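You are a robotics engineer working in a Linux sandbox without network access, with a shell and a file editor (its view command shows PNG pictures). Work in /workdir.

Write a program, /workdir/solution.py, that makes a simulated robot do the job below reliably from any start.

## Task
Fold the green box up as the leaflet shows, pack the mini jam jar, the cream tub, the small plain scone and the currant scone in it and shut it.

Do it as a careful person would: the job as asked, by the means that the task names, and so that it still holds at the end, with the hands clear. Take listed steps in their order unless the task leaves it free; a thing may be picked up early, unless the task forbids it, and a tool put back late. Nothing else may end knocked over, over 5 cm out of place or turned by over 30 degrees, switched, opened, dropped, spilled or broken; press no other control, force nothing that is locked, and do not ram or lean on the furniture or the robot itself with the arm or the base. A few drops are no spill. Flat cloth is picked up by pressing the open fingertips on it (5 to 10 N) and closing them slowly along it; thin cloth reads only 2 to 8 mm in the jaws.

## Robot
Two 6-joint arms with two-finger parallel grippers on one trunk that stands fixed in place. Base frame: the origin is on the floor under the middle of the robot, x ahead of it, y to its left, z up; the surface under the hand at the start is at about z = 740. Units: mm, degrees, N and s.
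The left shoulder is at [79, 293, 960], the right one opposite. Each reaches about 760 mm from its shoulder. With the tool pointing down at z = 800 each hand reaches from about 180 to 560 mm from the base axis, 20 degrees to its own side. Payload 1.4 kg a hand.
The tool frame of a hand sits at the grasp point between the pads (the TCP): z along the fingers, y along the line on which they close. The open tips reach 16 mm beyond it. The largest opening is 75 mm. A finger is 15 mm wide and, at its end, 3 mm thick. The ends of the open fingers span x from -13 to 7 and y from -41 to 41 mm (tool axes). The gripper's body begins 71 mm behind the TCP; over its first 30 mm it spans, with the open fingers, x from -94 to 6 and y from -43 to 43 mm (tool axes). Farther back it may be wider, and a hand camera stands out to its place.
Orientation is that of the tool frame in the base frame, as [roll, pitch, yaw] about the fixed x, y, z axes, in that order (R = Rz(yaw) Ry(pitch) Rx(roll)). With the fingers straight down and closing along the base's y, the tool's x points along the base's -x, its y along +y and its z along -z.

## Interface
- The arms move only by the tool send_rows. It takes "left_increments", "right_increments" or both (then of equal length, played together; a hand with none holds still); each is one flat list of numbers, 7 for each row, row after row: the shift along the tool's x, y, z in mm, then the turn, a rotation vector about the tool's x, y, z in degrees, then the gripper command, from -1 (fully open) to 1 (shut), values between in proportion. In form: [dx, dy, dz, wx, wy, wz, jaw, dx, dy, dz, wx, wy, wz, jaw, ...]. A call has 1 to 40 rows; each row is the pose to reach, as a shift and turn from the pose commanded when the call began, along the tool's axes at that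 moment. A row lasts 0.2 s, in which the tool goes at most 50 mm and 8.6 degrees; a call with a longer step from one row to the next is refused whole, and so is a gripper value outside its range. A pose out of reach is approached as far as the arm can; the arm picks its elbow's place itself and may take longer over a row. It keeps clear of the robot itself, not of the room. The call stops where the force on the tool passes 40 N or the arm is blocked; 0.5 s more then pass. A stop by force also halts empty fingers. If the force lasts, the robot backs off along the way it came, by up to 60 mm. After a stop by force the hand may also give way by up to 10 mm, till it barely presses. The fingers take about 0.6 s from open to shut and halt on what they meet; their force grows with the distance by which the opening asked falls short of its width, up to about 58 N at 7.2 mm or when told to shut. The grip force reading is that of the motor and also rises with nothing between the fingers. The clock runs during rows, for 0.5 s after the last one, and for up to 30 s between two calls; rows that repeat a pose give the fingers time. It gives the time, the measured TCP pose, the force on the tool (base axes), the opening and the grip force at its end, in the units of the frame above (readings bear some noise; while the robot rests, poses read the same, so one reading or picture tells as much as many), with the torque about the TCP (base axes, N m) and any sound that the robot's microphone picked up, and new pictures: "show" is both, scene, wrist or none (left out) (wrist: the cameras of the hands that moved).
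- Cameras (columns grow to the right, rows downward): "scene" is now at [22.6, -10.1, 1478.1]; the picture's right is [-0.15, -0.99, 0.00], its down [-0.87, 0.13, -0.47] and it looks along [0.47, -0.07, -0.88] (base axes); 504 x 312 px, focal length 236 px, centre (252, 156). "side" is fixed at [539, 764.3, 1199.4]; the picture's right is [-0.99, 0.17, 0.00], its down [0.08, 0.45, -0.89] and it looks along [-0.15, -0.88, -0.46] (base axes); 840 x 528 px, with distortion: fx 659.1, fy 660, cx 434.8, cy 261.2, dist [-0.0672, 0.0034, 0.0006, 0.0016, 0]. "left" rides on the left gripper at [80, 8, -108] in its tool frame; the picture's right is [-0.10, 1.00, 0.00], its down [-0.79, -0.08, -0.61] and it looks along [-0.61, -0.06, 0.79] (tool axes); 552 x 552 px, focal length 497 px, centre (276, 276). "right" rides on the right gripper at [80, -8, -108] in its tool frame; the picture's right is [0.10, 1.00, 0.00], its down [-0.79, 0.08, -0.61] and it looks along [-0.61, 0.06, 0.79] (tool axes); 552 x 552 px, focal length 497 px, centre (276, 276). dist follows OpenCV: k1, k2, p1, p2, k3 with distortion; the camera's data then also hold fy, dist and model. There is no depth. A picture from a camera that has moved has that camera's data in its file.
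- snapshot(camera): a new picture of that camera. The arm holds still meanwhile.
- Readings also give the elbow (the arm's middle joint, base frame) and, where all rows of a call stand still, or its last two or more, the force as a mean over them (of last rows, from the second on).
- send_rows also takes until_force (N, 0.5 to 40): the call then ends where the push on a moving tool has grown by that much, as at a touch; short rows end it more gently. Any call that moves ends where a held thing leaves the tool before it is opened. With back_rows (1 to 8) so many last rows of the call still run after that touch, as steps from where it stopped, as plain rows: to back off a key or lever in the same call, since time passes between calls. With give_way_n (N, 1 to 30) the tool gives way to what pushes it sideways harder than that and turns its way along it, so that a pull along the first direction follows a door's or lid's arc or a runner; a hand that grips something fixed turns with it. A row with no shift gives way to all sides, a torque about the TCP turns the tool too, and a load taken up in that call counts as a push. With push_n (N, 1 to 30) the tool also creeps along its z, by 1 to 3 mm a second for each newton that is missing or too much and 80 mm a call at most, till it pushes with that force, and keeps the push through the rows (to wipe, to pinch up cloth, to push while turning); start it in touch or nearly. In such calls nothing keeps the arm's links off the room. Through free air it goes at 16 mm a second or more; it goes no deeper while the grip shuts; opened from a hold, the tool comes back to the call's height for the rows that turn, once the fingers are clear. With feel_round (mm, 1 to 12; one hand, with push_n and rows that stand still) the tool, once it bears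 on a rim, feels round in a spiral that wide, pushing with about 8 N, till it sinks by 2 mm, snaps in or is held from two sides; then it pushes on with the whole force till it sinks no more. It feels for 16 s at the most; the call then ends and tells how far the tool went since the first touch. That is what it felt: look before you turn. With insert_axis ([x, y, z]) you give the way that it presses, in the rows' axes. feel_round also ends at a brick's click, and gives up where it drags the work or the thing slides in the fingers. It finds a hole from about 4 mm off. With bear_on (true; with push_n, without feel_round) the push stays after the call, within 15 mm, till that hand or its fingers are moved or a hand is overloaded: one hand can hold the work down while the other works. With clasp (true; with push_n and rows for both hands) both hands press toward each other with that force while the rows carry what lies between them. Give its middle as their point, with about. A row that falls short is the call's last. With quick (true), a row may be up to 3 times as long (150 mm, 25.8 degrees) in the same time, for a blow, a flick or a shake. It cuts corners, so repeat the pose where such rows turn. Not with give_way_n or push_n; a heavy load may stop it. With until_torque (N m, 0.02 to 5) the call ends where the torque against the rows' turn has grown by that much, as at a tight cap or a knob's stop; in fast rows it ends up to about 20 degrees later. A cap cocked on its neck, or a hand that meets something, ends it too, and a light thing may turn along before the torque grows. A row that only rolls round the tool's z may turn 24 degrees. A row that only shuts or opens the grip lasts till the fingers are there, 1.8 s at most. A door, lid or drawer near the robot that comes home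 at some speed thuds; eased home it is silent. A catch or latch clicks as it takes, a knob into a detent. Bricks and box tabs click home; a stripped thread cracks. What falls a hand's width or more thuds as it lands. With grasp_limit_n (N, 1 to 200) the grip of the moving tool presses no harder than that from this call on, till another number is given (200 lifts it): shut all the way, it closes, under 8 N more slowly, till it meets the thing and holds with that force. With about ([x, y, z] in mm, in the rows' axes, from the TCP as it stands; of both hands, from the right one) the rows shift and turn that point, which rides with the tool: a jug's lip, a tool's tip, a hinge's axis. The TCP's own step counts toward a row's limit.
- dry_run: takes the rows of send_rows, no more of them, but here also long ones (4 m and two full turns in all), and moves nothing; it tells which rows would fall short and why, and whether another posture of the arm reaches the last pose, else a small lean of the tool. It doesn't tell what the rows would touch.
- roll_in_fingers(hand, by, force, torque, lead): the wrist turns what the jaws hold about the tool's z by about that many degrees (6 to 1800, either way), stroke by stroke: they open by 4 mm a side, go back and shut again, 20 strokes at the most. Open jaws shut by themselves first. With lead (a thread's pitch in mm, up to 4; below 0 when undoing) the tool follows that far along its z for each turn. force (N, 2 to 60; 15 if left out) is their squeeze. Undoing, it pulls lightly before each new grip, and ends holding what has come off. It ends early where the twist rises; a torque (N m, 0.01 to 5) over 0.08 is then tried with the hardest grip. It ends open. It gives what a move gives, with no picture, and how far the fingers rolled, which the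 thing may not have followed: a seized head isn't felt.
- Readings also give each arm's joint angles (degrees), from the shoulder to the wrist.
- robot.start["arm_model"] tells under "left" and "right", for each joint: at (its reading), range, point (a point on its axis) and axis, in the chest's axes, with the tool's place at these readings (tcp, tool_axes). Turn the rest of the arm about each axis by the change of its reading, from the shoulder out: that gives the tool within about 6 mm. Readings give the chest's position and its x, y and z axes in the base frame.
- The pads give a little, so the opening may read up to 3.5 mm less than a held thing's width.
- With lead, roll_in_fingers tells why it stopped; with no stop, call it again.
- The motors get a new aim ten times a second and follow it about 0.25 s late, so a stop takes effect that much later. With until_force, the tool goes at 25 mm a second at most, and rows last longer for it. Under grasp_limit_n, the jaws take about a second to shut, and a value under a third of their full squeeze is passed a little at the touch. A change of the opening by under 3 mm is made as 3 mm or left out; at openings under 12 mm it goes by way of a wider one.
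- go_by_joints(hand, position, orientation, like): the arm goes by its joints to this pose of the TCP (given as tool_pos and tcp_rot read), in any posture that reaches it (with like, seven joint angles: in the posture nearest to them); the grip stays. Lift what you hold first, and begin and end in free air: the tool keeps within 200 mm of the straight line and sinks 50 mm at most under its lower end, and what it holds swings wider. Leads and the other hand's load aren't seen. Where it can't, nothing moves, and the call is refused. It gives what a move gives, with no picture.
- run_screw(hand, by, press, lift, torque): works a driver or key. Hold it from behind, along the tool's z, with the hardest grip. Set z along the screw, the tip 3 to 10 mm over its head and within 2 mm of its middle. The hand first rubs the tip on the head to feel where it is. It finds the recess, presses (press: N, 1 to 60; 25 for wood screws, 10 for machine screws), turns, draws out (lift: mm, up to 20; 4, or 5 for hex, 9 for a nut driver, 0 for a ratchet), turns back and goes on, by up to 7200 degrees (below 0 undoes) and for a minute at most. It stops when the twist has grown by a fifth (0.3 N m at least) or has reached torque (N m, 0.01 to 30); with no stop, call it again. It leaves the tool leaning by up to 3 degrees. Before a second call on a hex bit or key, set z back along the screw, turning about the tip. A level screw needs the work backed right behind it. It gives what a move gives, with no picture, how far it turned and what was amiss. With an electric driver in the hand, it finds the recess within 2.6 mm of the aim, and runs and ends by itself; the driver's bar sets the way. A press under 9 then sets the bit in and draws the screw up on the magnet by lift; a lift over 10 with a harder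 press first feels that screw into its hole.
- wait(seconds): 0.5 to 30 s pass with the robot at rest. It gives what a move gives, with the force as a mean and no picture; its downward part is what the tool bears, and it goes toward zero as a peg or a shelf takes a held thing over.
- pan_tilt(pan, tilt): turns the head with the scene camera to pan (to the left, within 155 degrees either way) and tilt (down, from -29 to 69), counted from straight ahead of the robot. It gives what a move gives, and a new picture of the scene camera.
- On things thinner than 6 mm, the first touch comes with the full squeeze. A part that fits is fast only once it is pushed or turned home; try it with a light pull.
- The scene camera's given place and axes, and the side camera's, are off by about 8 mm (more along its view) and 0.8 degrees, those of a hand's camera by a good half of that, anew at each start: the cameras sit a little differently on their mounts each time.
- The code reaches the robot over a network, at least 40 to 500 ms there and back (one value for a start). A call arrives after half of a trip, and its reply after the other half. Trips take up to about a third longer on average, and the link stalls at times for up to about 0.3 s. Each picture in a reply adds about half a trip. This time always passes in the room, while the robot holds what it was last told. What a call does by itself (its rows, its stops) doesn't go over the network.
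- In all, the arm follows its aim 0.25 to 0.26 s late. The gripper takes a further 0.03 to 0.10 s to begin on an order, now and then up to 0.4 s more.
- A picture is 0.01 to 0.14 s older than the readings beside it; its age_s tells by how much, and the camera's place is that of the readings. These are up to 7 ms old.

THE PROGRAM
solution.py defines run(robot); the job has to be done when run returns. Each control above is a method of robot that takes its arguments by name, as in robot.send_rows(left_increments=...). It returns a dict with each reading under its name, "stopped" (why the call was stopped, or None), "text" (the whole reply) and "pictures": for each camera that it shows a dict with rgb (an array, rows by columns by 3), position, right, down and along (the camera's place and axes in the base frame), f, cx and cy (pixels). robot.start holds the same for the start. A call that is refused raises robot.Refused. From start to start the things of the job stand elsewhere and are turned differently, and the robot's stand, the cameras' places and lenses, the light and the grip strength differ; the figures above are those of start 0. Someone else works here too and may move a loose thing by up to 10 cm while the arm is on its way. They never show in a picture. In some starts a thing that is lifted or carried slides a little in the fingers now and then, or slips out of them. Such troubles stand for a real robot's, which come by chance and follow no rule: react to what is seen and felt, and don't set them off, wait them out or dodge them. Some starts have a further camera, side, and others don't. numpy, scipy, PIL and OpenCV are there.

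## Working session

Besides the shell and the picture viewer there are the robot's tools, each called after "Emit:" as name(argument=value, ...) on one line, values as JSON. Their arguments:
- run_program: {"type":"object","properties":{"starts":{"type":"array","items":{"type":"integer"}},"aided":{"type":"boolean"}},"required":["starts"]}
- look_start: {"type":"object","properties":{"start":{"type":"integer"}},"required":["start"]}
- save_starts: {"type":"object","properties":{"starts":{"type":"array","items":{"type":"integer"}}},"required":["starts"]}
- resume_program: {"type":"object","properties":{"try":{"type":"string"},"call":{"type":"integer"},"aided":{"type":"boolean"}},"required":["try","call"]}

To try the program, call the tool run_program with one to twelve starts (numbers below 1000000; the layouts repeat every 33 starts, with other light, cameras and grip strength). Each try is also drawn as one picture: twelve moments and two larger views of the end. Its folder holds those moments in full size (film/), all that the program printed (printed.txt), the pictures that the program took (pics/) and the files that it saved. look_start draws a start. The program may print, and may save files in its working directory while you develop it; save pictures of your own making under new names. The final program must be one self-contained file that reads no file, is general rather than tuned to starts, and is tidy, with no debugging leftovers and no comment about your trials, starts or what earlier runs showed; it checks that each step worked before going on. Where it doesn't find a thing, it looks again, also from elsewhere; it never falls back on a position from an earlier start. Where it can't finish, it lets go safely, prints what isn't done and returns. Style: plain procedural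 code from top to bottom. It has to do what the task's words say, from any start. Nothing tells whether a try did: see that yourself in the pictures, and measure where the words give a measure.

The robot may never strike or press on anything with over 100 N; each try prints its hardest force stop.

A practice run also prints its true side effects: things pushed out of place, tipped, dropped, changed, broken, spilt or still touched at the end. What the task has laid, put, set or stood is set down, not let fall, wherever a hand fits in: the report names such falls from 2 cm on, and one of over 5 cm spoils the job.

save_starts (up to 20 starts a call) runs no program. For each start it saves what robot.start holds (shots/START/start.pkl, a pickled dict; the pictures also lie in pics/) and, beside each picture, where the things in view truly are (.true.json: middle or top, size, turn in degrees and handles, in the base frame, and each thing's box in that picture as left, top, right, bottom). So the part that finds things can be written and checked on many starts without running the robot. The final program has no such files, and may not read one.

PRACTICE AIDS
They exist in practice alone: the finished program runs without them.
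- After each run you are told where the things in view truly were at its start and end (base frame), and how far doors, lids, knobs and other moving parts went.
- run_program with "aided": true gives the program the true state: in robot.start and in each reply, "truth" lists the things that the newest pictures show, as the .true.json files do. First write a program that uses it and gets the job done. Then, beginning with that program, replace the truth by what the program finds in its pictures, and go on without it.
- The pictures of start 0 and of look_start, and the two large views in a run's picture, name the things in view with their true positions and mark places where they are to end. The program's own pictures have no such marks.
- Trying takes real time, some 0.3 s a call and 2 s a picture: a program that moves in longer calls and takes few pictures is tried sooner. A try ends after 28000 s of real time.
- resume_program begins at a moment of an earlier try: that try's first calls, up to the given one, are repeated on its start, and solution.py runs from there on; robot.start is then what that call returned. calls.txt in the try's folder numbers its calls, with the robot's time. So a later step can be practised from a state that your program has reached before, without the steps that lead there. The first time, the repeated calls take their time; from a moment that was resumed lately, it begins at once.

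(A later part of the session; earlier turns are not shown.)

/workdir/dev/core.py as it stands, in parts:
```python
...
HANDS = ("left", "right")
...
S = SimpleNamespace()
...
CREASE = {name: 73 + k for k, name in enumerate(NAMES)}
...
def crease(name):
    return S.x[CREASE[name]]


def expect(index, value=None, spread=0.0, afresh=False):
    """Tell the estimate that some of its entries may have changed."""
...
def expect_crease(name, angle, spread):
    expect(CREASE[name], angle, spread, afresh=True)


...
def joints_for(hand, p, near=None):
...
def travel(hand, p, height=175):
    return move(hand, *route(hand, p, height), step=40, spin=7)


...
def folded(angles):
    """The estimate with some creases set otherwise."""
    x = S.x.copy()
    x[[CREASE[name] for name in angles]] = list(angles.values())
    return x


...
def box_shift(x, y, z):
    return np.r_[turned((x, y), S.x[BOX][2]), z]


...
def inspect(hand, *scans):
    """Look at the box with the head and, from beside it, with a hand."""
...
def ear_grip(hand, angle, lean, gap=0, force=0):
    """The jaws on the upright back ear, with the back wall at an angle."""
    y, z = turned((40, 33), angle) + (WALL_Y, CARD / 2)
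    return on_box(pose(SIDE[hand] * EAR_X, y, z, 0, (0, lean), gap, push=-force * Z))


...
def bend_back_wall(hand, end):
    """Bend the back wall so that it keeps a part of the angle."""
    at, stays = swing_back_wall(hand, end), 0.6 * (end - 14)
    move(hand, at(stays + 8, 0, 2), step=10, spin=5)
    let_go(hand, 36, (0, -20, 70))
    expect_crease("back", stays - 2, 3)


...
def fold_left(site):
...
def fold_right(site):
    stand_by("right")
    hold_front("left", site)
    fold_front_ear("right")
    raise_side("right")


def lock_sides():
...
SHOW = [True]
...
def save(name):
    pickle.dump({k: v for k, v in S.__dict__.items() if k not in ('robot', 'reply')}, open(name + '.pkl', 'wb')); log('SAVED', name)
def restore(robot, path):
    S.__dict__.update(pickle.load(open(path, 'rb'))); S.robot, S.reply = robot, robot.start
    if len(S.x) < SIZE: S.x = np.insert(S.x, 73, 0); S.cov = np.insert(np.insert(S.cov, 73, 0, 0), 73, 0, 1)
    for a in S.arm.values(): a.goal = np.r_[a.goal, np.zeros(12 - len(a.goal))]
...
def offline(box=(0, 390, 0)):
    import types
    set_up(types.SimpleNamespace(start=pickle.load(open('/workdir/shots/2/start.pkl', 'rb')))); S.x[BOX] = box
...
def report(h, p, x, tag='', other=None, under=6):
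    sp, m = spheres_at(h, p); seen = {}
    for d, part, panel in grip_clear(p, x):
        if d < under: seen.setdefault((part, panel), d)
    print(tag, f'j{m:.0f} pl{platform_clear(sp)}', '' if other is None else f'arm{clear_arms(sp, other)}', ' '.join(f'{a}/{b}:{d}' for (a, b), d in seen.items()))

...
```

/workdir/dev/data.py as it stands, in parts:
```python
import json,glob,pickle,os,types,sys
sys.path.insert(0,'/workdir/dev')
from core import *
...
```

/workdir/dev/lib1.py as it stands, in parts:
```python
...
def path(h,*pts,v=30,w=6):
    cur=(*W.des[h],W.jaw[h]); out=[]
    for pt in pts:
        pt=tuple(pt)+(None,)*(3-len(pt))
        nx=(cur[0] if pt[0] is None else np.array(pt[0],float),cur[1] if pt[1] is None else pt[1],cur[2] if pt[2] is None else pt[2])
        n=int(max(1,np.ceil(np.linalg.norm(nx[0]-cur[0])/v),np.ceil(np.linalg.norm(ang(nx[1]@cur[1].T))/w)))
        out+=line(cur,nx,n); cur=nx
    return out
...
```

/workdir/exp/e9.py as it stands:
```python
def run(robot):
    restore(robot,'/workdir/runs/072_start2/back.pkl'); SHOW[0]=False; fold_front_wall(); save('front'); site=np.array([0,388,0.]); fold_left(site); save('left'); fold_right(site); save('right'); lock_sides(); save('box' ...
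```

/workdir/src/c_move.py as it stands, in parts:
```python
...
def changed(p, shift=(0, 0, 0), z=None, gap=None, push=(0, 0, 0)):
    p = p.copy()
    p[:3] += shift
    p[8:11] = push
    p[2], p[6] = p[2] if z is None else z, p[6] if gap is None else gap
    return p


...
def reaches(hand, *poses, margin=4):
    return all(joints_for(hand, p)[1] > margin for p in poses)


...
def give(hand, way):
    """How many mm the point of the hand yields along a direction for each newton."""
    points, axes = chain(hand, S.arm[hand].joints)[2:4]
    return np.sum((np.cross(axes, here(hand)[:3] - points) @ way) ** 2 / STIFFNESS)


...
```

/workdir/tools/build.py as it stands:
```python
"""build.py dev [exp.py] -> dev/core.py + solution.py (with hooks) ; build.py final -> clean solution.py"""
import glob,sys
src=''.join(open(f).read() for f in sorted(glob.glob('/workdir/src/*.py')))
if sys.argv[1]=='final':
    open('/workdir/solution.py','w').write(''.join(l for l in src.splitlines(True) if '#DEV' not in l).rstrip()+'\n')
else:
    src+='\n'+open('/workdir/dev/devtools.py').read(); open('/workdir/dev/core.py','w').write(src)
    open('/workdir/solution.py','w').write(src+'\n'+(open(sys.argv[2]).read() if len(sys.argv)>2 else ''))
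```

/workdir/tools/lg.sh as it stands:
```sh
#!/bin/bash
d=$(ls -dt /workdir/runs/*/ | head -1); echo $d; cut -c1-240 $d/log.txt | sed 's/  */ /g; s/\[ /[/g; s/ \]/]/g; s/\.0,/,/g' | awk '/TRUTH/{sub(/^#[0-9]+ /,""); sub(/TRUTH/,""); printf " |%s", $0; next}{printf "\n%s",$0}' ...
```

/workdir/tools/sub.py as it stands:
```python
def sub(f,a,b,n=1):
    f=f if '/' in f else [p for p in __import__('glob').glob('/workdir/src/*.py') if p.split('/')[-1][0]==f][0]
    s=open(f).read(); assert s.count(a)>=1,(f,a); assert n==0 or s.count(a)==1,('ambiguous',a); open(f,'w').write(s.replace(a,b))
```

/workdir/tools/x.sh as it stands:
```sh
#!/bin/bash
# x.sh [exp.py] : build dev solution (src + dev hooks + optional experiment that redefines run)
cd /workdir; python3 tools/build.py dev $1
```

```bash
cd /workdir && cat exp/lib.py | head -330
```

```text
def hold(hand, p, force=15):
    move(hand, on_box(changed(p, z=70)), on_box(changed(p, z=12)))
    move(hand, on_box(changed(p, z=3)), on_box(changed(p, z=3, push=(0,0,-force))), step=8)
def arc_y(p, y0, a):
    "turn the place of pose p about the crease along x at y0"
    q = p.copy(); r, h = p[1] - y0, p[2] - 1.5
    q[1], q[2] = y0 + r * cos(a) - h * sin(a), 1.5 + r * sin(a) + h * cos(a); return q
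def arc_x(p, x0, a):
    s = np.sign(x0); q = p.copy(); r, h = s * (p[0] - x0), p[2] - 1.5
    q[0], q[2] = x0 + s * (r * cos(a) - h * sin(a)), 1.5 + r * sin(a) + h * cos(a); return q
def let_go(hand, z=60):
    p = here(hand); move(hand, changed(p), changed(p, z=z), step=15)
def arc(p, name, a, tilt=0):
    "pose p (box frame, flat blank) swung about a crease of the floor; the push swings along"
    _, point, axis, _ = PANELS[name]; c = np.array([*point, 1.5]); R = turn(axis * a); q = p.copy()
    q[:3] = c + R @ (p[:3] - c); q[8:11] = R @ p[8:11]; q[4:6] += tilt * np.cross(axis, Z)[:2]; return q
def flat_to_box(point, name, **angles):
    x = np.zeros(SIZE)
    for k, v in angles.items(): x[CREASE[k.replace('_', ' ')]] = v
    R, t = panel_frames(x); k = NAMES.index(name); return R[k] @ (np.array(point) - (0, 0, 1.5)) + t[k], R[k]
def drag(hand, goal, at=(0,0), N=6):
    start=S.x[BOX].copy(); yaw=SIDE[hand]*40-wrap(start[2]-goal[2])/2; p=pose(*at,3,yaw,turned((0,-15),yaw),gap=70)
    move(hand,on_box(changed(p,z=70)),on_box(changed(p,z=10)))
    move(hand,on_box(changed(p,push=(0,0,-N))),step=8); state(hand,'pressed')
    a=on_box(p); S.x[BOX]=goal; b=on_box(p); way=(b-a)[:3]/np.linalg.norm((b-a)[:3])*.5*N
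    move(hand,changed(a,push=way-N*Z),changed(b,push=way-N*Z),changed(b,push=-N*Z),step=12,spin=3); state(hand,'dragged')
    move(hand,changed(b),changed(b,z=90),step=15)
    expect(BOX,None,[8,8,3]); fit_box(take(hand)); estimate(); truth()
def lift_ear(hand,name,N=6,alpha=13,top=42,tilt=-.7):
    s=SIDE[hand]; d=1 if 'back' in name else -1
    p=pose(s*157.4,d*89,1,0,(s*alpha,0))
    move(hand,on_box(changed(p,(s*8,0,60))),on_box(changed(p,(s*6,0,12))))
    move(hand,on_box(changed(p,(s*4,0,0),push=(0,0,-2))),on_box(changed(p,push=(-s*N,0,-3))),step=5); state(hand,'preload')
    move(hand,*[on_box(arc(changed(p,push=(-s*N,0,min(a/14,1)*.8)),name,a,tilt)) for a in np.linspace(0,top,7)],step=10,spin=5); state(hand,'lifted'); peek('',hand)
    move(hand,changed(here(hand)),changed(here(hand),(s*15,0,20)),changed(here(hand),(s*40,0,30)),step=15); peek('released',hand)
def wedge(hand,name,top=35,ly=0):
    s=SIDE[hand]; d=1 if 'back' in name else -1
    p=pose(s*92,d*106,3,0,(s*50,ly))
    move(hand,on_box(changed(p,(s*85,0,50))),on_box(changed(p,(s*65,0,8))))
    move(hand,on_box(changed(p,(s*40,0,0))),on_box(changed(p,(s*15,0,0))),on_box(changed(p,(0,0,2),push=(-s*1,0,0))),step=8); state(hand,'under'); peek('',hand)
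    move(hand,*[on_box(changed(arc(changed(p,z=-2),name,a),push=(-s*1.5,-d*3.3*sin(a),3.3*cos(a)*min(a/14,1)))) for a in np.linspace(7,top,5)],step=8); state(hand,'wedged'); peek('',hand); peek()
    move(hand,changed(here(hand),(s*30,0,0)),changed(here(hand),(s*80,0,0))); peek('released',hand)
def on_panel(x,name,point,heading,flip,gap=0,push=(0,0,0),finger=0,off=0,tilt=0):
    "fingertips at a point of the flat blank, tool body toward heading in the panel's plane; flip 1: camera to the left of heading seen from the inner face"
    R,t=panel_frames(x); k=NAMES.index(name); z=-np.array([cos(heading),sin(heading),0]); xx=flip*np.array([-sin(heading),cos(heading),0])
    A=turn(-flip*xx*tilt)@np.c_[xx,np.cross(z,xx),z]
    return pose_of(R[k]@np.array([*point,off])+t[k],R[k]@A,gap,finger,push)
def mom(h,tag=''): log(tag,'M',TABLE_AXES@S.reply[h+'_moment']*1000,'grip',S.reply[h+'_grasp_force'])
def with_creases(**angles):
    x=S.x.copy()
    for k,v in angles.items(): x[CREASE[k.replace('_',' ')]]=v
    return x
def at(x,name,point,off=0):
    R,t=panel_frames(x); k=NAMES.index(name); return R[k]@np.array([*point,off])+t[k],R[k]
def touch(x,name,point,off,yaw,lean,force=0,gap=0,finger=0):
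    place,R=at(x,name,point,off); b=x[BOX][2]
    return pose(*place,yaw+b,turned(lean,b),gap,finger,R[:,2]*force)
def front_grip(hand,angle,gap=0,F=0):
    s=SIDE[hand]; return on_panel(with_creases(front=angle,floor=0),'front',(s*58,-100),-90+s*18,s,gap,(0,0,-F))
def grip_front(hand):
    s=SIDE[hand]; a=crease('front'); p=on_panel(S.x,'front',(s*58,-100),-90+s*18,s,40)
    move(hand,changed(p,z=190),changed(p,-60*tool_pose(p)[1][:,2]),p,step=20); move(hand,*[changed(p,gap=0)]*4); state(hand,'grip')
    move(hand,front_grip(hand,88,0,6),step=10); S.x[CREASE['floor']]=0; S.x[CREASE['front']]=88; state(hand,'down')
def ungrip(hand,up=(0,0,60),gap=40):
    p=changed(here(hand),gap=gap); move(hand,p,p,p,changed(p,up),step=20)
def front_ear(hand,a0):
    s=SIDE[hand]; n=hand+' front ear'
    P=lambda a,F=0,r=42: touch(with_creases(**{n:a}),n,(s*(99.6+r),-103),-5,s*np.interp(a,(0,170),(-20,15)),(s*12,-8),F)
    move(hand,changed(P(a0-25),z=120),P(a0-25),step=25)
    move(hand,*[P(a,np.clip((a-a0)/70,0,2.5)) for a in np.arange(a0-20,170,15)],P(172,2.5),P(172,2.5),step=14); state(hand,'flat'); peek('',hand)
    move(hand,P(150,1),P(120,0),P(90),changed(P(85),z=110),step=20); peek('rel',hand)
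def back_ear(hand):
    s=SIDE[hand]; n=hand+' back ear'; w=crease('back')
    P=lambda a,F=0: touch(with_creases(**{n:a}),n,(s*(99.6+np.interp(a,(0,50),(47,42))),100),np.interp(a,(0,40),(-8,-3)),s*np.interp(a,(0,170),(0,20)),(s*np.interp(a,(0,60,120),(50,38,18)),-10),F)
    a=P(0); a[2]=max(a[2],3)
    move(hand,changed(a,(s*30,0,100)),changed(a,(s*25,0,10)),changed(a,(s*15,0,0)),a,step=20); state(hand,'under'); peek('',hand)
    move(hand,*[P(a,a/70) for a in np.arange(15,170,15)],P(172,3),P(172,3),step=14); state(hand,'flat'); peek('',hand)
    move(hand,P(150,1),P(120,0),P(90),changed(P(85),(s*10,0,60)),step=20); peek('rel',hand)
def ear_grip(hand,th,lean,gap=0,F=0,v=40,u=28,dz=0):
    return on_box(pose(SIDE[hand]*99.6,61.5+v*cos(th)-u*sin(th),1.5+v*sin(th)+u*cos(th)+dz,0,(0,lean),gap,push=(0,0,-F)))
def side_pose(hand,x,z,lam,gap=0,y=-5,pitch=25,push=(0,0)):
    "outer fingertip at x (outward) and z; tool rolled outward by lam; push (inward, up)"
    s=SIDE[hand]; A=turn(Y*s*lam)@turn(X*pitch)@FINGERS_DOWN
    return on_box(pose_of((s*x,y,z),A,gap,s,(-s*push[0],0,push[1])))
def carry(hand,a,b,limit=5,yaw=0,la=(0,0),lb=(0,0),z=10,yb=None):
    p=pose(*a,z,yaw,la,75); q=pose(*b,z,yaw if yb is None else yb,lb,0)
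    move(hand,changed(p,z=100),p,step=25); move(hand,*[changed(p,gap=0)]*8,grasp_limit_n=limit); state(hand,'item'); mom(hand)
    move(hand,changed(p,z=110,gap=0),changed(q,z=110),changed(q,z=z+1),step=25); state(hand,'set')
    move(hand,*[changed(q,gap=75)]*4,changed(q,z=110,gap=75),grasp_limit_n=200)
def flap_pose(hand,a,c,lam,gap=0,force=0,d=36,y=-5,pitch=32,off=None,lift=0):
    s=SIDE[hand]; x=with_creases(**{hand+'_outer':a,hand+'_top':min(max(c/2,c-13),90),hand+'_inner':c-min(max(c/2,c-13),90),'floor':0})
    if off is None: off=-4-26*np.tan(np.radians(max(0,100-lam-a-c)))
    place,R=at(x,hand+' inner',(s*(176+d),y),off)
    A=turn(Z*x[BOX][2])@turn(Y*s*lam)@turn(X*pitch)@FINGERS_DOWN
    if gap is None: gap=np.clip((105-s*to_box(place)[0])/cos(lam),0,70)
    return pose_of(place+Z*lift,A,gap,-s,R[:,2]*force)
def raise_flap(hand,goal):
    g=OTHER[hand]; s=SIDE[hand]; low=here(g)
    P=lambda a,c=0,F=0,**k: flap_pose(hand,a,c,50,0,F,d=42,pitch=12,y=0,**k)
    shift=np.r_[np.array(goal)-S.x[BOX][:2],0]; move(g,changed(low,(0,0,45)),changed(low,shift+(0,0,45)),step=15); low=changed(low,shift); S.x[BOX][:2]=goal
    p=P(0,off=0,lift=3)
    move(hand,changed(p,(s*45,0,110)),changed(p,(s*45,0,10)),p,step=20); state(hand,'under'); peek()
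    move(g,changed(low),changed(low,push=(0,0,-12)),step=12); state(g,'down'); peek()
    move(hand,*[P(a,a/4,a/75) for a in (25,37,50,62,75,88)],step=15); state(hand,'up'); peek()
    move(hand,P(65,10,.3),P(38),changed(P(33),(s*25,0,0)),changed(P(33),(s*25,0,90)),step=20); peek('rel')
def stroke(h,a,b,l0):
    P=lambda th,gap=0,F=0: ear_grip(h,th,l0-(th-a),gap,F,u=33)
    move(h,changed(ear_grip(h,a,-12,36,u=33),(0,-15,70)),P(a,36),step=20); move(h,*[P(a)]*4); state(h,'grasp')
    move(h,*[P(t,0,4) for t in np.linspace(a,b,5)[1:]],step=10,spin=5); state(h,b); peek('')
    return P
def back_now(d): peek('back','side+scene'); a=TRUTH.get('green box back wall',dict(now=d))['now']; return a if a>20 else d
def roll(hand,every=False):
    s=SIDE[hand]; P=lambda *a,**k: flap_pose(hand,*a,**k)
    move(hand,changed(P(35,0,50,45),(s*25,0,90)),changed(P(35,0,50,45),(s*25,0,0)),P(38,0,50,45),step=20); state(hand,'start'); peek()
    for a in ((65,4,50,45,.6),(90,25,48,52,2),(90,60,42,52,3),(90,90,30,None,3.5),(90,105,24,None,4),(90,125,17,None,4),(90,150,6,None,3)):
        move(hand,P(*a),step=12,spin=4); state(hand,a[:2]); peek('','side+scene')
    save('r'+hand[0])
    move(hand,wall_pose(hand,30,38),wall_pose(hand,9,36),step=12); state(hand,'deep'); peek()
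    move(hand,*[wall_pose(hand,9,0)]*6,grasp_limit_n=200); state(hand,'pinch'); peek()
def wall_pose(hand,z,gap,F=0,pitch=30,x=105,y=-4):
    s=SIDE[hand]; return on_box(pose_of((s*x,y,z),turn(X*pitch)@FINGERS_DOWN,gap,s,(0,0,-F)))
def seat_pose(hand,z,gap,F=0,inward=0,pitch=41,y=20):
    s=SIDE[hand]; return on_box(pose_of((s*(99.5-inward),y,z),turn(X*pitch)@FINGERS_DOWN,gap,0,(0,0,-F),82))
def seat(h):
    P=lambda *a,**k: seat_pose(h,*a,**k)
    move(h,P(32,38,inward=14),P(17,36,inward=12),step=12); state(h,'deep')
    move(h,*[P(17,0)]*6,grasp_limit_n=200); state(h,'pinch'); peek()
    move(h,*[P(17,0)]*2,grasp_limit_n=6); state(h,'light'); mom(h)
    for F in (12,17,21,24):
        move(h,P(14,0,F),step=8); state(h,F); heard=S.reply.get('heard',''); peek()
        if 'click' in heard: break
    move(h,P(14,0,8),step=10,grasp_limit_n=200)
def unseat(h):
    P=lambda *a,**k: seat_pose(h,*a,**k)
    move(h,P(18,0),P(18,30),P(18,30),changed(P(18,30),(0,-20,100)),step=20); peek('free','side+scene')
def side_grip(h,gap,F=0,z=45): return seat_pose(h,z,gap,F,pitch=30,y=-28)
def grip_side(h):
    move(h,changed(side_grip(h,34),(0,-10,80)),side_grip(h,34),step=25); move(h,*[side_grip(h,0)]*3); move(h,changed(side_grip(h,0),push=(0,0,-10))*np.r_[np.ones(11),0],step=10); state(h,'held')
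def wing_pose(h,w,F=0,lid=0):
    s=SIDE[h]; n=h+' wing'; az=np.interp(w,(0,90,172),(7,-20,-68)); L=np.interp(w,(0,90,172),(54,54,48))
    return touch(with_creases(**{n:w,'lid':lid}),n,(s*(91.3+43),127.3+62),-5,s*85,(s*L*cos(az),L*sin(az)),F)
def fold_wing(h):
    s=SIDE[h]; P=lambda w,F=0: wing_pose(h,w,F,crease('lid'))
    move(h,changed(P(-18),(s*60,-60,10)),changed(P(-18),(s*35,0,0)),P(-18),step=25); state(h,'behind'); peek()
    for w,F in ((20,1),(50,1.8),(90,2.2),(130,2.4),(160,2.6),(174,3)):
        move(h,P(w,F),step=14); state(h,w); peek('','side+scene')
    move(h,P(150,1),P(120),P(85),changed(P(85),(s*40,-20,20)),step=20); peek('rel','side+scene')
def tuck_grip(h,t,lid,gap=0,F=0,head=30):
    s=SIDE[h]; x=with_creases(tuck=t,lid=lid); p=on_panel(x,'tuck',(s*55,247.5+32),90-s*(90-head),-s,gap)
    way=at(x,'lid',(s*55,127.3))[0]-p[:3]; return changed(p,push=way/np.linalg.norm(way)*F)
def grip_tuck(h):
    p=tuck_grip(h,crease('tuck'),crease('lid'),50); back=-tool_pose(p)[1][:,2]
    move(h,changed(p,back*60+(0,-20,0)),changed(p,back*50),p,step=25); move(h,*[changed(p,gap=0)]*4); state(h,'tuck')
    move(h,tuck_grip(h,0,-3,0,5),step=10); S.x[CREASE['tuck']]=0; S.x[CREASE['lid']]=-3; state(h,'held')
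def drop_tuck(h,t=0,lid=-3,gap=40):
    p=tuck_grip(h,t,lid,gap); move(h,changed(p,gap=0),p,p,changed(p,-55*tool_pose(p)[1][:,2]),step=20)
def strip_pose(h,z,F=0):
    s=SIDE[h]; return on_box(pose(s*99.5,-15,z,0,(s*27,-5),0,0,(0,0,-F)))
def steer_pose(h,lid,t,Ml=0,Mt=0,d=32,x0=0,off=-4):
    s=SIDE[h]; x=with_creases(lid=lid,tuck=t); u=(lid+t-44)/133
    p=touch(x,'tuck',(x0,247.5+d),off,s*10,(s*(25-12*u),-5-43*u))
    axis=turn(Z*x[BOX][2])@X; J=np.array([np.cross(axis,p[:3]-at(x,n,(x0,y))[0]) for n,y in (('lid',127.3),('tuck',247.5))])
    return changed(p,push=np.linalg.pinv(J)@(Ml,Mt))
def edge_pose(h,lid,t,F=0,phi=10,x0=0,back=0):
    s=SIDE[h]; x=with_creases(lid=lid,tuck=t); L=np.interp(t,(45,75,105),(18,28,48))
    p=on_box(pose(0,0,0,0,(s*8,-L),0,0,(0,F*cos(phi),-F*sin(phi)),13))
    p[:3]=at(x,'tuck',(x0,307.8),-1.5)[0]-tool_pose(p)[1]@(-18.6,0,-12.8)+np.r_[turned((0,-back),x[BOX][2]),0]; return p
def lid_pose(h,lid,F=0,r=35,off=-3,x0=12):
    s=SIDE[h]; p=touch(with_creases(lid=lid),'lid',(s*x0,127.3+r),off,0,(s*38,0),F); return p
def edge_pose(h,lid,t,F=0,back=0,over=22):
    s=SIDE[h]; x=with_creases(lid=lid,tuck=t); edge=at(x,'tuck',(0,307.8),-1.5)[0]; way=at(x,'lid',(0,127.3))[0]-edge; way/=np.linalg.norm(way)
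    p=on_box(pose(0,0,0,0,(s*22,-max(lid+t-128,0)),0,0,bear=15))
    p[:3]=edge-tool_pose(p)[1]@(-6-over*.7,0,-over*.7)-way*back; return changed(p,push=way*F)
def cage_pose(h,lid,t,k=1,t0=60,d=34,slack=0,off=-1.5):
    s=SIDE[h]; x=with_creases(lid=lid,tuck=t)
    p=touch(x,'tuck',(s*35,247.5+d),off,s*90,(s*np.interp(lid,(0,50),(32,12)),-np.interp(lid,(0,66),(8,30))),0,0,-s)
    place,R=at(x,'lid',(0,200),-1.5); across=-s*tool_pose(p)[1][:,1]
    p[6]=np.clip((place-p[:3])@R[:,2]/(across@R[:,2])+slack,0,75)
    axis=turn(Z*x[BOX][2])@X; J=np.array([np.cross(axis,p[:3]-at(x,n,(0,y))[0]) for n,y in (('lid',127.3),('tuck',247.5))])
    return changed(p,push=np.linalg.pinv(J)@(k*np.array([56+.8*lid-45*sin(lid),1.9*min(20+t-t0,28+.4*t)])))
def refer(h,finger):
    p=here(h); q=p.copy(); q[7]=finger; q[:3]+=tool_pose(p)[1]@(tip_offset(q)-tip_offset(p)); S.arm[h].goal=q
def shut_pose(h,lid,r,gap,F=0,off=-1.5):
    s=SIDE[h]; return touch(with_creases(lid=lid),'lid',(s*35,127.3+r),off,s*90,(s*12,-30),F,gap,s)
```

```bash
cd /workdir && for r in 061 064 066; do echo == $r; sed -n '/^def run/,$p' runs/${r}_start2/solution.py | tail -60; done; tools/lg.sh 70
```

```text
== 061
def run(robot):
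    restore(robot,'/workdir/runs/060_start2/h.pkl'); h='right'; g='left'
    S.x[CREASE['back']]=89
    move(h,on_box(pose(190,-30,200,60,(40,0),50)),step=35)
    grip_tuck(h); fold_wing(g); save('i')
    grip_tuck(g); drop_tuck(h); move(h,changed(here(h),(60,-50,-40)),step=30); fold_wing(h); save('j')
    for t,l,F in ((15,-12,5),(40,-20,5),(70,-20,5),(98,-20,5)):
        move(g,tuck_grip(g,t,l,0,F),step=12); state(g,t); peek('','side+scene')
    move(g,tuck_grip(g,75,-15,0,2),step=12); drop_tuck(g,52,-10,30); peek('rel','side+scene'); save('k')
== 064
def run(robot):
    restore(robot,'/workdir/runs/061_start2/k.pkl'); h='right'; g='left'
    cheat(); S.x[CREASE['back']]=90
    move(g,changed(strip_pose(g,150),(-60,-30,0)),strip_pose(g,90),strip_pose(g,74),step=25); move(g,strip_pose(g,68),strip_pose(g,69,8),strip_pose(g,69,18),step=8); state(g,'strip')
    E=lambda *a,**k: edge_pose(h,*a,**k)
    move(h,changed(E(5,44,back=15),(90,-50,-10)),changed(E(5,44,back=15),(0,-25,0)),E(0,44,back=8),E(0,44),step=25); state(h,'on'); peek()
    for a in ((14,50,1.5),(20,70,2.2),(20,95,2.5),(20,117,3.5),(20,117,5)):
        move(h,E(*a),step=10); state(h,a[:2]); peek('','side+scene')
    move(h,E(20,100,1),E(15,62),E(15,55,back=15),step=15); cheat(); save('l'); l0,t0=crease('lid'),crease('tuck')
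    P=lambda l,t,k=1,**kw: steer_pose(h,l,t,k*(56+.8*l-45*sin(l)),k*1.9*min(20+t-t0,28+.4*t),d=40,**kw)
    move(h,P(l0,t0,0,off=-25),P(l0,t0,0),step=15); state(h,'face'); peek()
    for a in ((l0+5,78),(22,92),(30,105),(45,114,1.2),(57,114,1.2),(62,112,1.2),(66,109)):
        move(h,P(*a),step=8); state(h,a[:2]); peek('','side+scene')
    p=here(h); move(h,changed(p),changed(p,(0,-15,10)),changed(p,(40,-15,70)),step=15); peek('left','side+scene'); save('m')
    T=lambda lid,F=0,off=-3: touch(with_creases(lid=lid),'lid',(0,127.3+95),off,10,(12,-10),F)
    move(h,T(62,0,-25),T(68),step=20)
    for a in ((78,1.5),(90,3),(90,8)):
        move(h,T(*a),step=10); state(h,a); peek('','side+scene')
    move(h,T(90),changed(T(90),(60,-20,90)),step=20); let_go(g,150); peek('free','side+scene'); call('wait',seconds=5); peek('free','side+scene'); save('n')
== 066
def run(robot):
    restore(robot,'/workdir/runs/064_start2/l.pkl'); h='right'; g='left'
    l0,t0=crease('lid'),crease('tuck'); P=lambda l,t,k=1,**kw: cage_pose(h,l,t,k,t0,**kw)
    top=changed(P(l0,t0,0),z=238,gap=55)
    move(h,changed(here(h),(30,-30,0)),changed(top,(10,-110,0)),top,changed(P(l0,t0,0),gap=55),step=15); state(h,'face'); peek('','side+scene')
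    for l,t,k,slack in ((l0+6,78,1,12),(20,92,1,8),(30,105,1,4),(42,112,1.15,1),(55,113,1.2,0),(63,112,1.2,0),(69,110,1.15,0)):
        move(h,P(l,t,k,slack=slack),step=8); state(h,(l,t)); peek('','side+scene')
    save('m'); refer(h,1); r=np.linalg.norm(here(h)[:3]-at(S.x,'lid',(35,127.3))[0]); log('r',r)
    for l,gap,F in ((73,52,1.5),(80,75,2),(90,75,3),(90,75,8)):
        move(h,shut_pose(h,l,r,gap,F),step=5); state(h,l); peek('','side+scene')
    move(h,shut_pose(h,90,r,75),changed(shut_pose(h,90,r,75),(40,-20,100)),step=20); let_go(g,150); peek('free','side+scene'); call('wait',seconds=5); peek('free','side+scene'); save('n')
/workdir/runs/075_start2/
#111 aligned [0. 6.8 0.] []
#111 CMP [5.5 393.1 1.2] d[-7.5 3.1 0.2] Fl=0/2 Fr=32/30 Ba=18 rBaEa=91/89 |pressed  Ba=17 Fr=30 lOu=1 rBaEa=89 (13, 390, 743, 1, 2)
#112 r tip [37.8 -109.8 21.7] err [3.6 -3.9 -2.3] F [-0.2 -1.5 -4.] gap 69.3 
#113 sweep 46 lag 5.1 force 2.5 [38.1 -99.4 30.5]
#114 sweep 53 lag 1.4 force 3.6 [38.4 -92.2 36.4]
#115 sweep 64 lag -1.7 force 4.4 [38.3 -82. 42.9]
#116 sweep 79 lag -0.6 force 4.9 [39.7 -71.7 47.1]
#117 sweep 93 lag -3.9 force 5.5 [40.2 -57.3 50.]
#118 sweep 111 lag -4.3 force 5.8 [40. -41.7 48.1]
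#119 sweep 129 lag -3.7 force 5.7 [40.1 -27.9 40.9]
#120 sweep 146 lag 3.5 force 5.1 [39.9 -21.4 35.2]
#121 sweep 155 lag 7.0 force 7.7 [40.4 -18.1 31.9]
#122 sweep 160 lag 7.2 force 9 [40.7 -16.2 28.5]
#123 sweep 164 lag 6.0 force 9 [40.3 -14.1 23.9]
#124 sweep 165 lag 3.5 force 9 [40.3 -12.8 20.4]
#125 sweep 165 lag 3.5 force 9 [40.3 -12.7 20.5]
#126 sweep 165 lag 3.4 force 9 [40.3 -12.6 20.4]
#127 sweep 165 lag 3.4 force 9 [40.3 -12.6 20.4]
#128 sweep 165 lag 3.4 force 9 [40.3 -12.6 20.4] |over  Ba=17 Fr=160 lFrEa=-73 rBaEa=89 rFrEa=-73 (14, 393, 741, 3, 0)
#135 aligned [0.8 9. 0.5] [('floor', 18, 18), ('front', 86, 87), ('left front ear', -36, -36)]
#135 CMP [8.4 396.2 3.4] d[-5.6 2.9 0.4] Fl=18 Fr=94? Ba=18? lFrEa=-38/-40 rFrEa=-41 rBaEa=91
#135 SAVED front
#138 front r tip [56.6 -43.3 73.8] err [-1.3 -1.9 -1.1] F [-0.5 0.3 0.7] gap 2.3 
#141 aligned [4.5 3.8 0.5] []
#141 CMP [1.5 388.8 -0.4] d[-6.5 3.8 0.6] Fr=88 Ba=18 lFrEa=-41 rFrEa=-41 rBaEa=89 |flat  Fr=88 lFrEa=172 rBaEa=89 rFrEa=-40 (8, 385, 742, -1, 0)
#148 aligned [3. 3. 0.5] [('left front ear', 94, 93)]
#148 CMP [1.4 388.7 -0.4] d[-6.6 3.7 0.6] Fr=88 Ba=18 lFrEa=96/94 rFrEa=-41 rBaEa=88/89 |flat  Ba=13 Fr=88 lBaEa=171 lFrEa=94 rFrEa=-40 (8, 385, 741, -1, 0)
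#156 aligned [6. 4.5 1.] [('left back ear', 90, 90)]
#156 CMP [1.9 388.7 -0.4] d[-6.1 3.7 0.6] Fr=88 Ba=17/13 lFrEa=96 lBaEa=93? rFrEa=-41 rBaEa=88 |up  Fr=89 lBaEa=92 lFrEa=94 lIn=6 lOu=88 lTo=7 rBaEa=89 rFrEa=-40 (14, 380, 742, -1, 0)
#166 aligned [5.2 -2.2 0.] [('left outer', 40, 45)]
#166 CMP [7.4 383.6 -0.4] d[-6.6 3.6 0.6] Fr=88 Ba=17? lOu=44 lFrEa=96 lBaEa=94? rFrEa=-41 rBaEa=88/89
                   ~~~~~~~~~^^^^^^^^^^^^^^^^^^^^^^^^^
  File "solution.py", line 400, in plan_rows
    raise Failed(f"the {hand} hand does not reach {p[:3].round()}")
<run_path>.Failed: the left hand does not reach [-92. 474.  45.]
```

```bash
cd /workdir && tools/x.sh exp/e9.py && cat > /tmp/t1.py <<'E'
import sys; sys.path.insert(0,'/workdir/dev')
from core import *
for box in ((0,388,0),(-100,388,0),(50,388,0),(0,400,0),(-100,400,0),(50,400,0)):
  offline(box)
  for h in HANDS:
    print(box,h,[ (st,[round(joints_for(h,ear_grip(h,st,l,36))[1]) for l in (5,0,-5,-10,-15,-20,-25)]) for st in (0,17,36)])
offline((0,388,0))
print(S.arm['left'].limits)
for h in HANDS:
  for a,l in ((51,-51),(73,-51),(73,-56),(73,-60),(73,-65),(89,-51),(89,-56),(89,-60)):
    report(h,ear_grip(h,a,l),folded({'back':a,'front':88,h+' back ear':90}),f'{h} {a} {l}',under=12)
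E
python3 /tmp/t1.py
```

```text
(0, 388, 0) left [(0, [-99, 18, 29, 39, 48, 57, 65]), (17, [6, 20, 30, 39, 48, 56, 65]), (36, [13, 24, 33, 41, 49, 57, 65])]
(0, 388, 0) right [(0, [-99, 18, 29, 39, 48, 57, 65]), (17, [7, 20, 30, 40, 48, 56, 65]), (36, [13, 24, 33, 41, 49, 57, 65])]
(-100, 388, 0) left [(0, [17, 28, 37, 46, 55, 64, 70]), (17, [19, 29, 38, 46, 55, 63, 68]), (36, [22, 31, 39, 48, 56, 64, 64])]
(-100, 388, 0) right [(0, [-99, -99, -99, 21, 34, 43, 52]), (17, [-99, -99, -99, 24, 35, 44, 52]), (36, [-99, -99, 15, 27, 37, 45, 53])]
(50, 388, 0) left [(0, [-99, -99, 21, 33, 42, 51, 59]), (17, [-99, 9, 23, 34, 43, 51, 59]), (36, [-99, 16, 26, 36, 44, 52, 60])]
(50, 388, 0) right [(0, [12, 24, 34, 43, 52, 61, 69]), (17, [15, 26, 35, 44, 52, 60, 69]), (36, [19, 28, 37, 45, 53, 61, 69])]
(0, 400, 0) left [(0, [-99, 11, 26, 36, 46, 55, 63]), (17, [-99, 16, 27, 37, 46, 55, 63]), (36, [7, 20, 30, 39, 47, 56, 64])]
(0, 400, 0) right [(0, [-99, 11, 26, 36, 46, 55, 63]), (17, [-99, 16, 27, 37, 46, 55, 63]), (36, [7, 20, 30, 39, 47, 56, 64])]
(-100, 400, 0) left [(0, [12, 25, 35, 44, 53, 62, 71]), (17, [15, 26, 35, 44, 53, 62, 70]), (36, [19, 28, 37, 46, 54, 62, 67])]
(-100, 400, 0) right [(0, [-99, -99, -99, -99, 30, 41, 50]), (17, [-99, -99, -99, 18, 32, 42, 51]), (36, [-99, -99, -99, 24, 34, 43, 52])]
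(50, 400, 0) left [(0, [-99, -99, 14, 29, 40, 49, 58]), (17, [-99, -99, 19, 31, 40, 49, 58]), (36, [-99, 10, 23, 33, 42, 50, 58])]
(50, 400, 0) right [(0, [3, 20, 31, 41, 50, 59, 68]), (17, [10, 22, 32, 42, 50, 59, 67]), (36, [15, 25, 34, 43, 51, 60, 68])]
[[-148.  173.]
 [ -88.  118.]
 [   2.  175.]
 [ -88.   88.]
 [   2.  178.]
 [-118.  118.]]
left 51 -51 j45 pl112  camera/Fr:-2 camera/lFrEa:-2 tip/lBaEa:-2 finger/lBaEa:0
left 73 -51 j41 pl93  tip/lBaEa:-2 finger/lBaEa:-1
left 73 -56 j37 pl112  tip/lBaEa:-2 finger/lBaEa:-1
left 73 -60 j34 pl99  tip/lBaEa:-2 finger/lBaEa:-1
left 73 -65 j31 pl77  tip/lBaEa:-2 finger/lBaEa:-1 camera/table:1
left 89 -51 j38 pl100  tip/lBaEa:-2 finger/lBaEa:0
left 89 -56 j34 pl100  tip/lBaEa:-2 finger/lBaEa:0
left 89 -60 j32 pl86  tip/lBaEa:-2 finger/lBaEa:0 camera/table:6
right 51 -51 j45 pl112  camera/Fr:-2 camera/rFrEa:-2 tip/rBaEa:-2 finger/rBaEa:0
right 73 -51 j41 pl93  tip/rBaEa:-2 finger/rBaEa:-1
right 73 -56 j37 pl112  tip/rBaEa:-2 finger/rBaEa:-1
right 73 -60 j34 pl99  tip/rBaEa:-2 finger/rBaEa:-1
right 73 -65 j31 pl77  tip/rBaEa:-2 finger/rBaEa:-1 camera/table:1
right 89 -51 j38 pl100  tip/rBaEa:-2 finger/rBaEa:0
right 89 -56 j34 pl100  tip/rBaEa:-2 finger/rBaEa:0
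right 89 -60 j32 pl86  tip/rBaEa:-2 finger/rBaEa:0 camera/table:6
```

```bash
cd /workdir && cat > /tmp/p.py <<'E'
import sys; sys.path.insert(0,'/workdir/tools')
from sub import sub
sub('c','''        angle, force = goal - lag / pace, np.clip(force + 0.7 * lag / give(hand, way), 0, most)
        if angle > end - 3:
            break
''','''        angle = goal - lag / pace
        if angle > end - 3 or (goal, force) == (end, most):
            break
        force = np.clip(force + 0.7 * lag / give(hand, way), 0, most)
''')
sub('g','''def swing_back_wall(hand, end):
    """Take the back wall by its ear and turn it up. Returns the hand's pose for each angle."""
    start = crease("back")

    def at(angle, gap=0, force=0):
        return ear_grip(hand, angle, max(end - start - 51, -3) - (angle - start), gap, force)

    for _ in range(3):
        travel(hand, changed(ear_grip(hand, start, -12, 36), box_shift(0, -15, 70)), 150)
''','''def longest_stroke(hand):
    """By how much a hand can turn the back wall in one grip: from its reach to its camera's lowest."""
    leans = [lean for lean in range(-30, 3) if reaches(hand, ear_grip(hand, crease("back"), lean), margin=10)]
    return max(leans, default=-30) + 57


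def swing_back_wall(hand, end):
    """Take the back wall by its ear and turn it up. Returns the hand's pose for each angle."""
    start, lean = crease("back"), min(longest_stroke(hand) - 57, max(end - crease("back") - 51, -12))

    def at(angle, gap=0, force=0):
        return ear_grip(hand, angle, lean - (angle - start), gap, force)

    for _ in range(3):
        travel(hand, changed(ear_grip(hand, start, lean - 12, 36), box_shift(0, -15, 70)), 150)
''')
sub('g','''    """Bend the back wall so that it keeps a part of the angle."""
''','''    """Bend the back wall so that it keeps a part of the angle."""
    end = min(end, crease("back") + longest_stroke(hand))
''')
sub('g','''    for _ in range(3):
        bend_back_wall("left", min(crease("back") + 56, 90))
        inspect("left", ("back", 10, 70))
        if crease("back") > 33:
            break
''','''    for _ in range(4):
        bend_back_wall("left", 96)
        inspect("left", ("back", 10, 70))
        if crease("back") > max(33, 87 - longest_stroke("right")):
            break
''')
sub('g','''    expect_crease(name, 90, 3)
    inspect(hand, (name, -12, 110))
''','''    expect_crease(name, 90, 3)
    expect(CREASE["back"], None, 0.2 * crease("back"))
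    inspect(hand, (name, -12, 110))
''')
E
python3 /tmp/p.py; cat > exp/e9.py <<'E'
def run(robot):
    restore(robot,'/workdir/runs/075_start2/front.pkl'); SHOW[0]=False; site=np.array([0,388,0.]); fold_left(site); save('left'); fold_right(site); save('right'); lock_sides(); save('box')
E
tools/x.sh exp/e9.py
```

```text
(no output)
```

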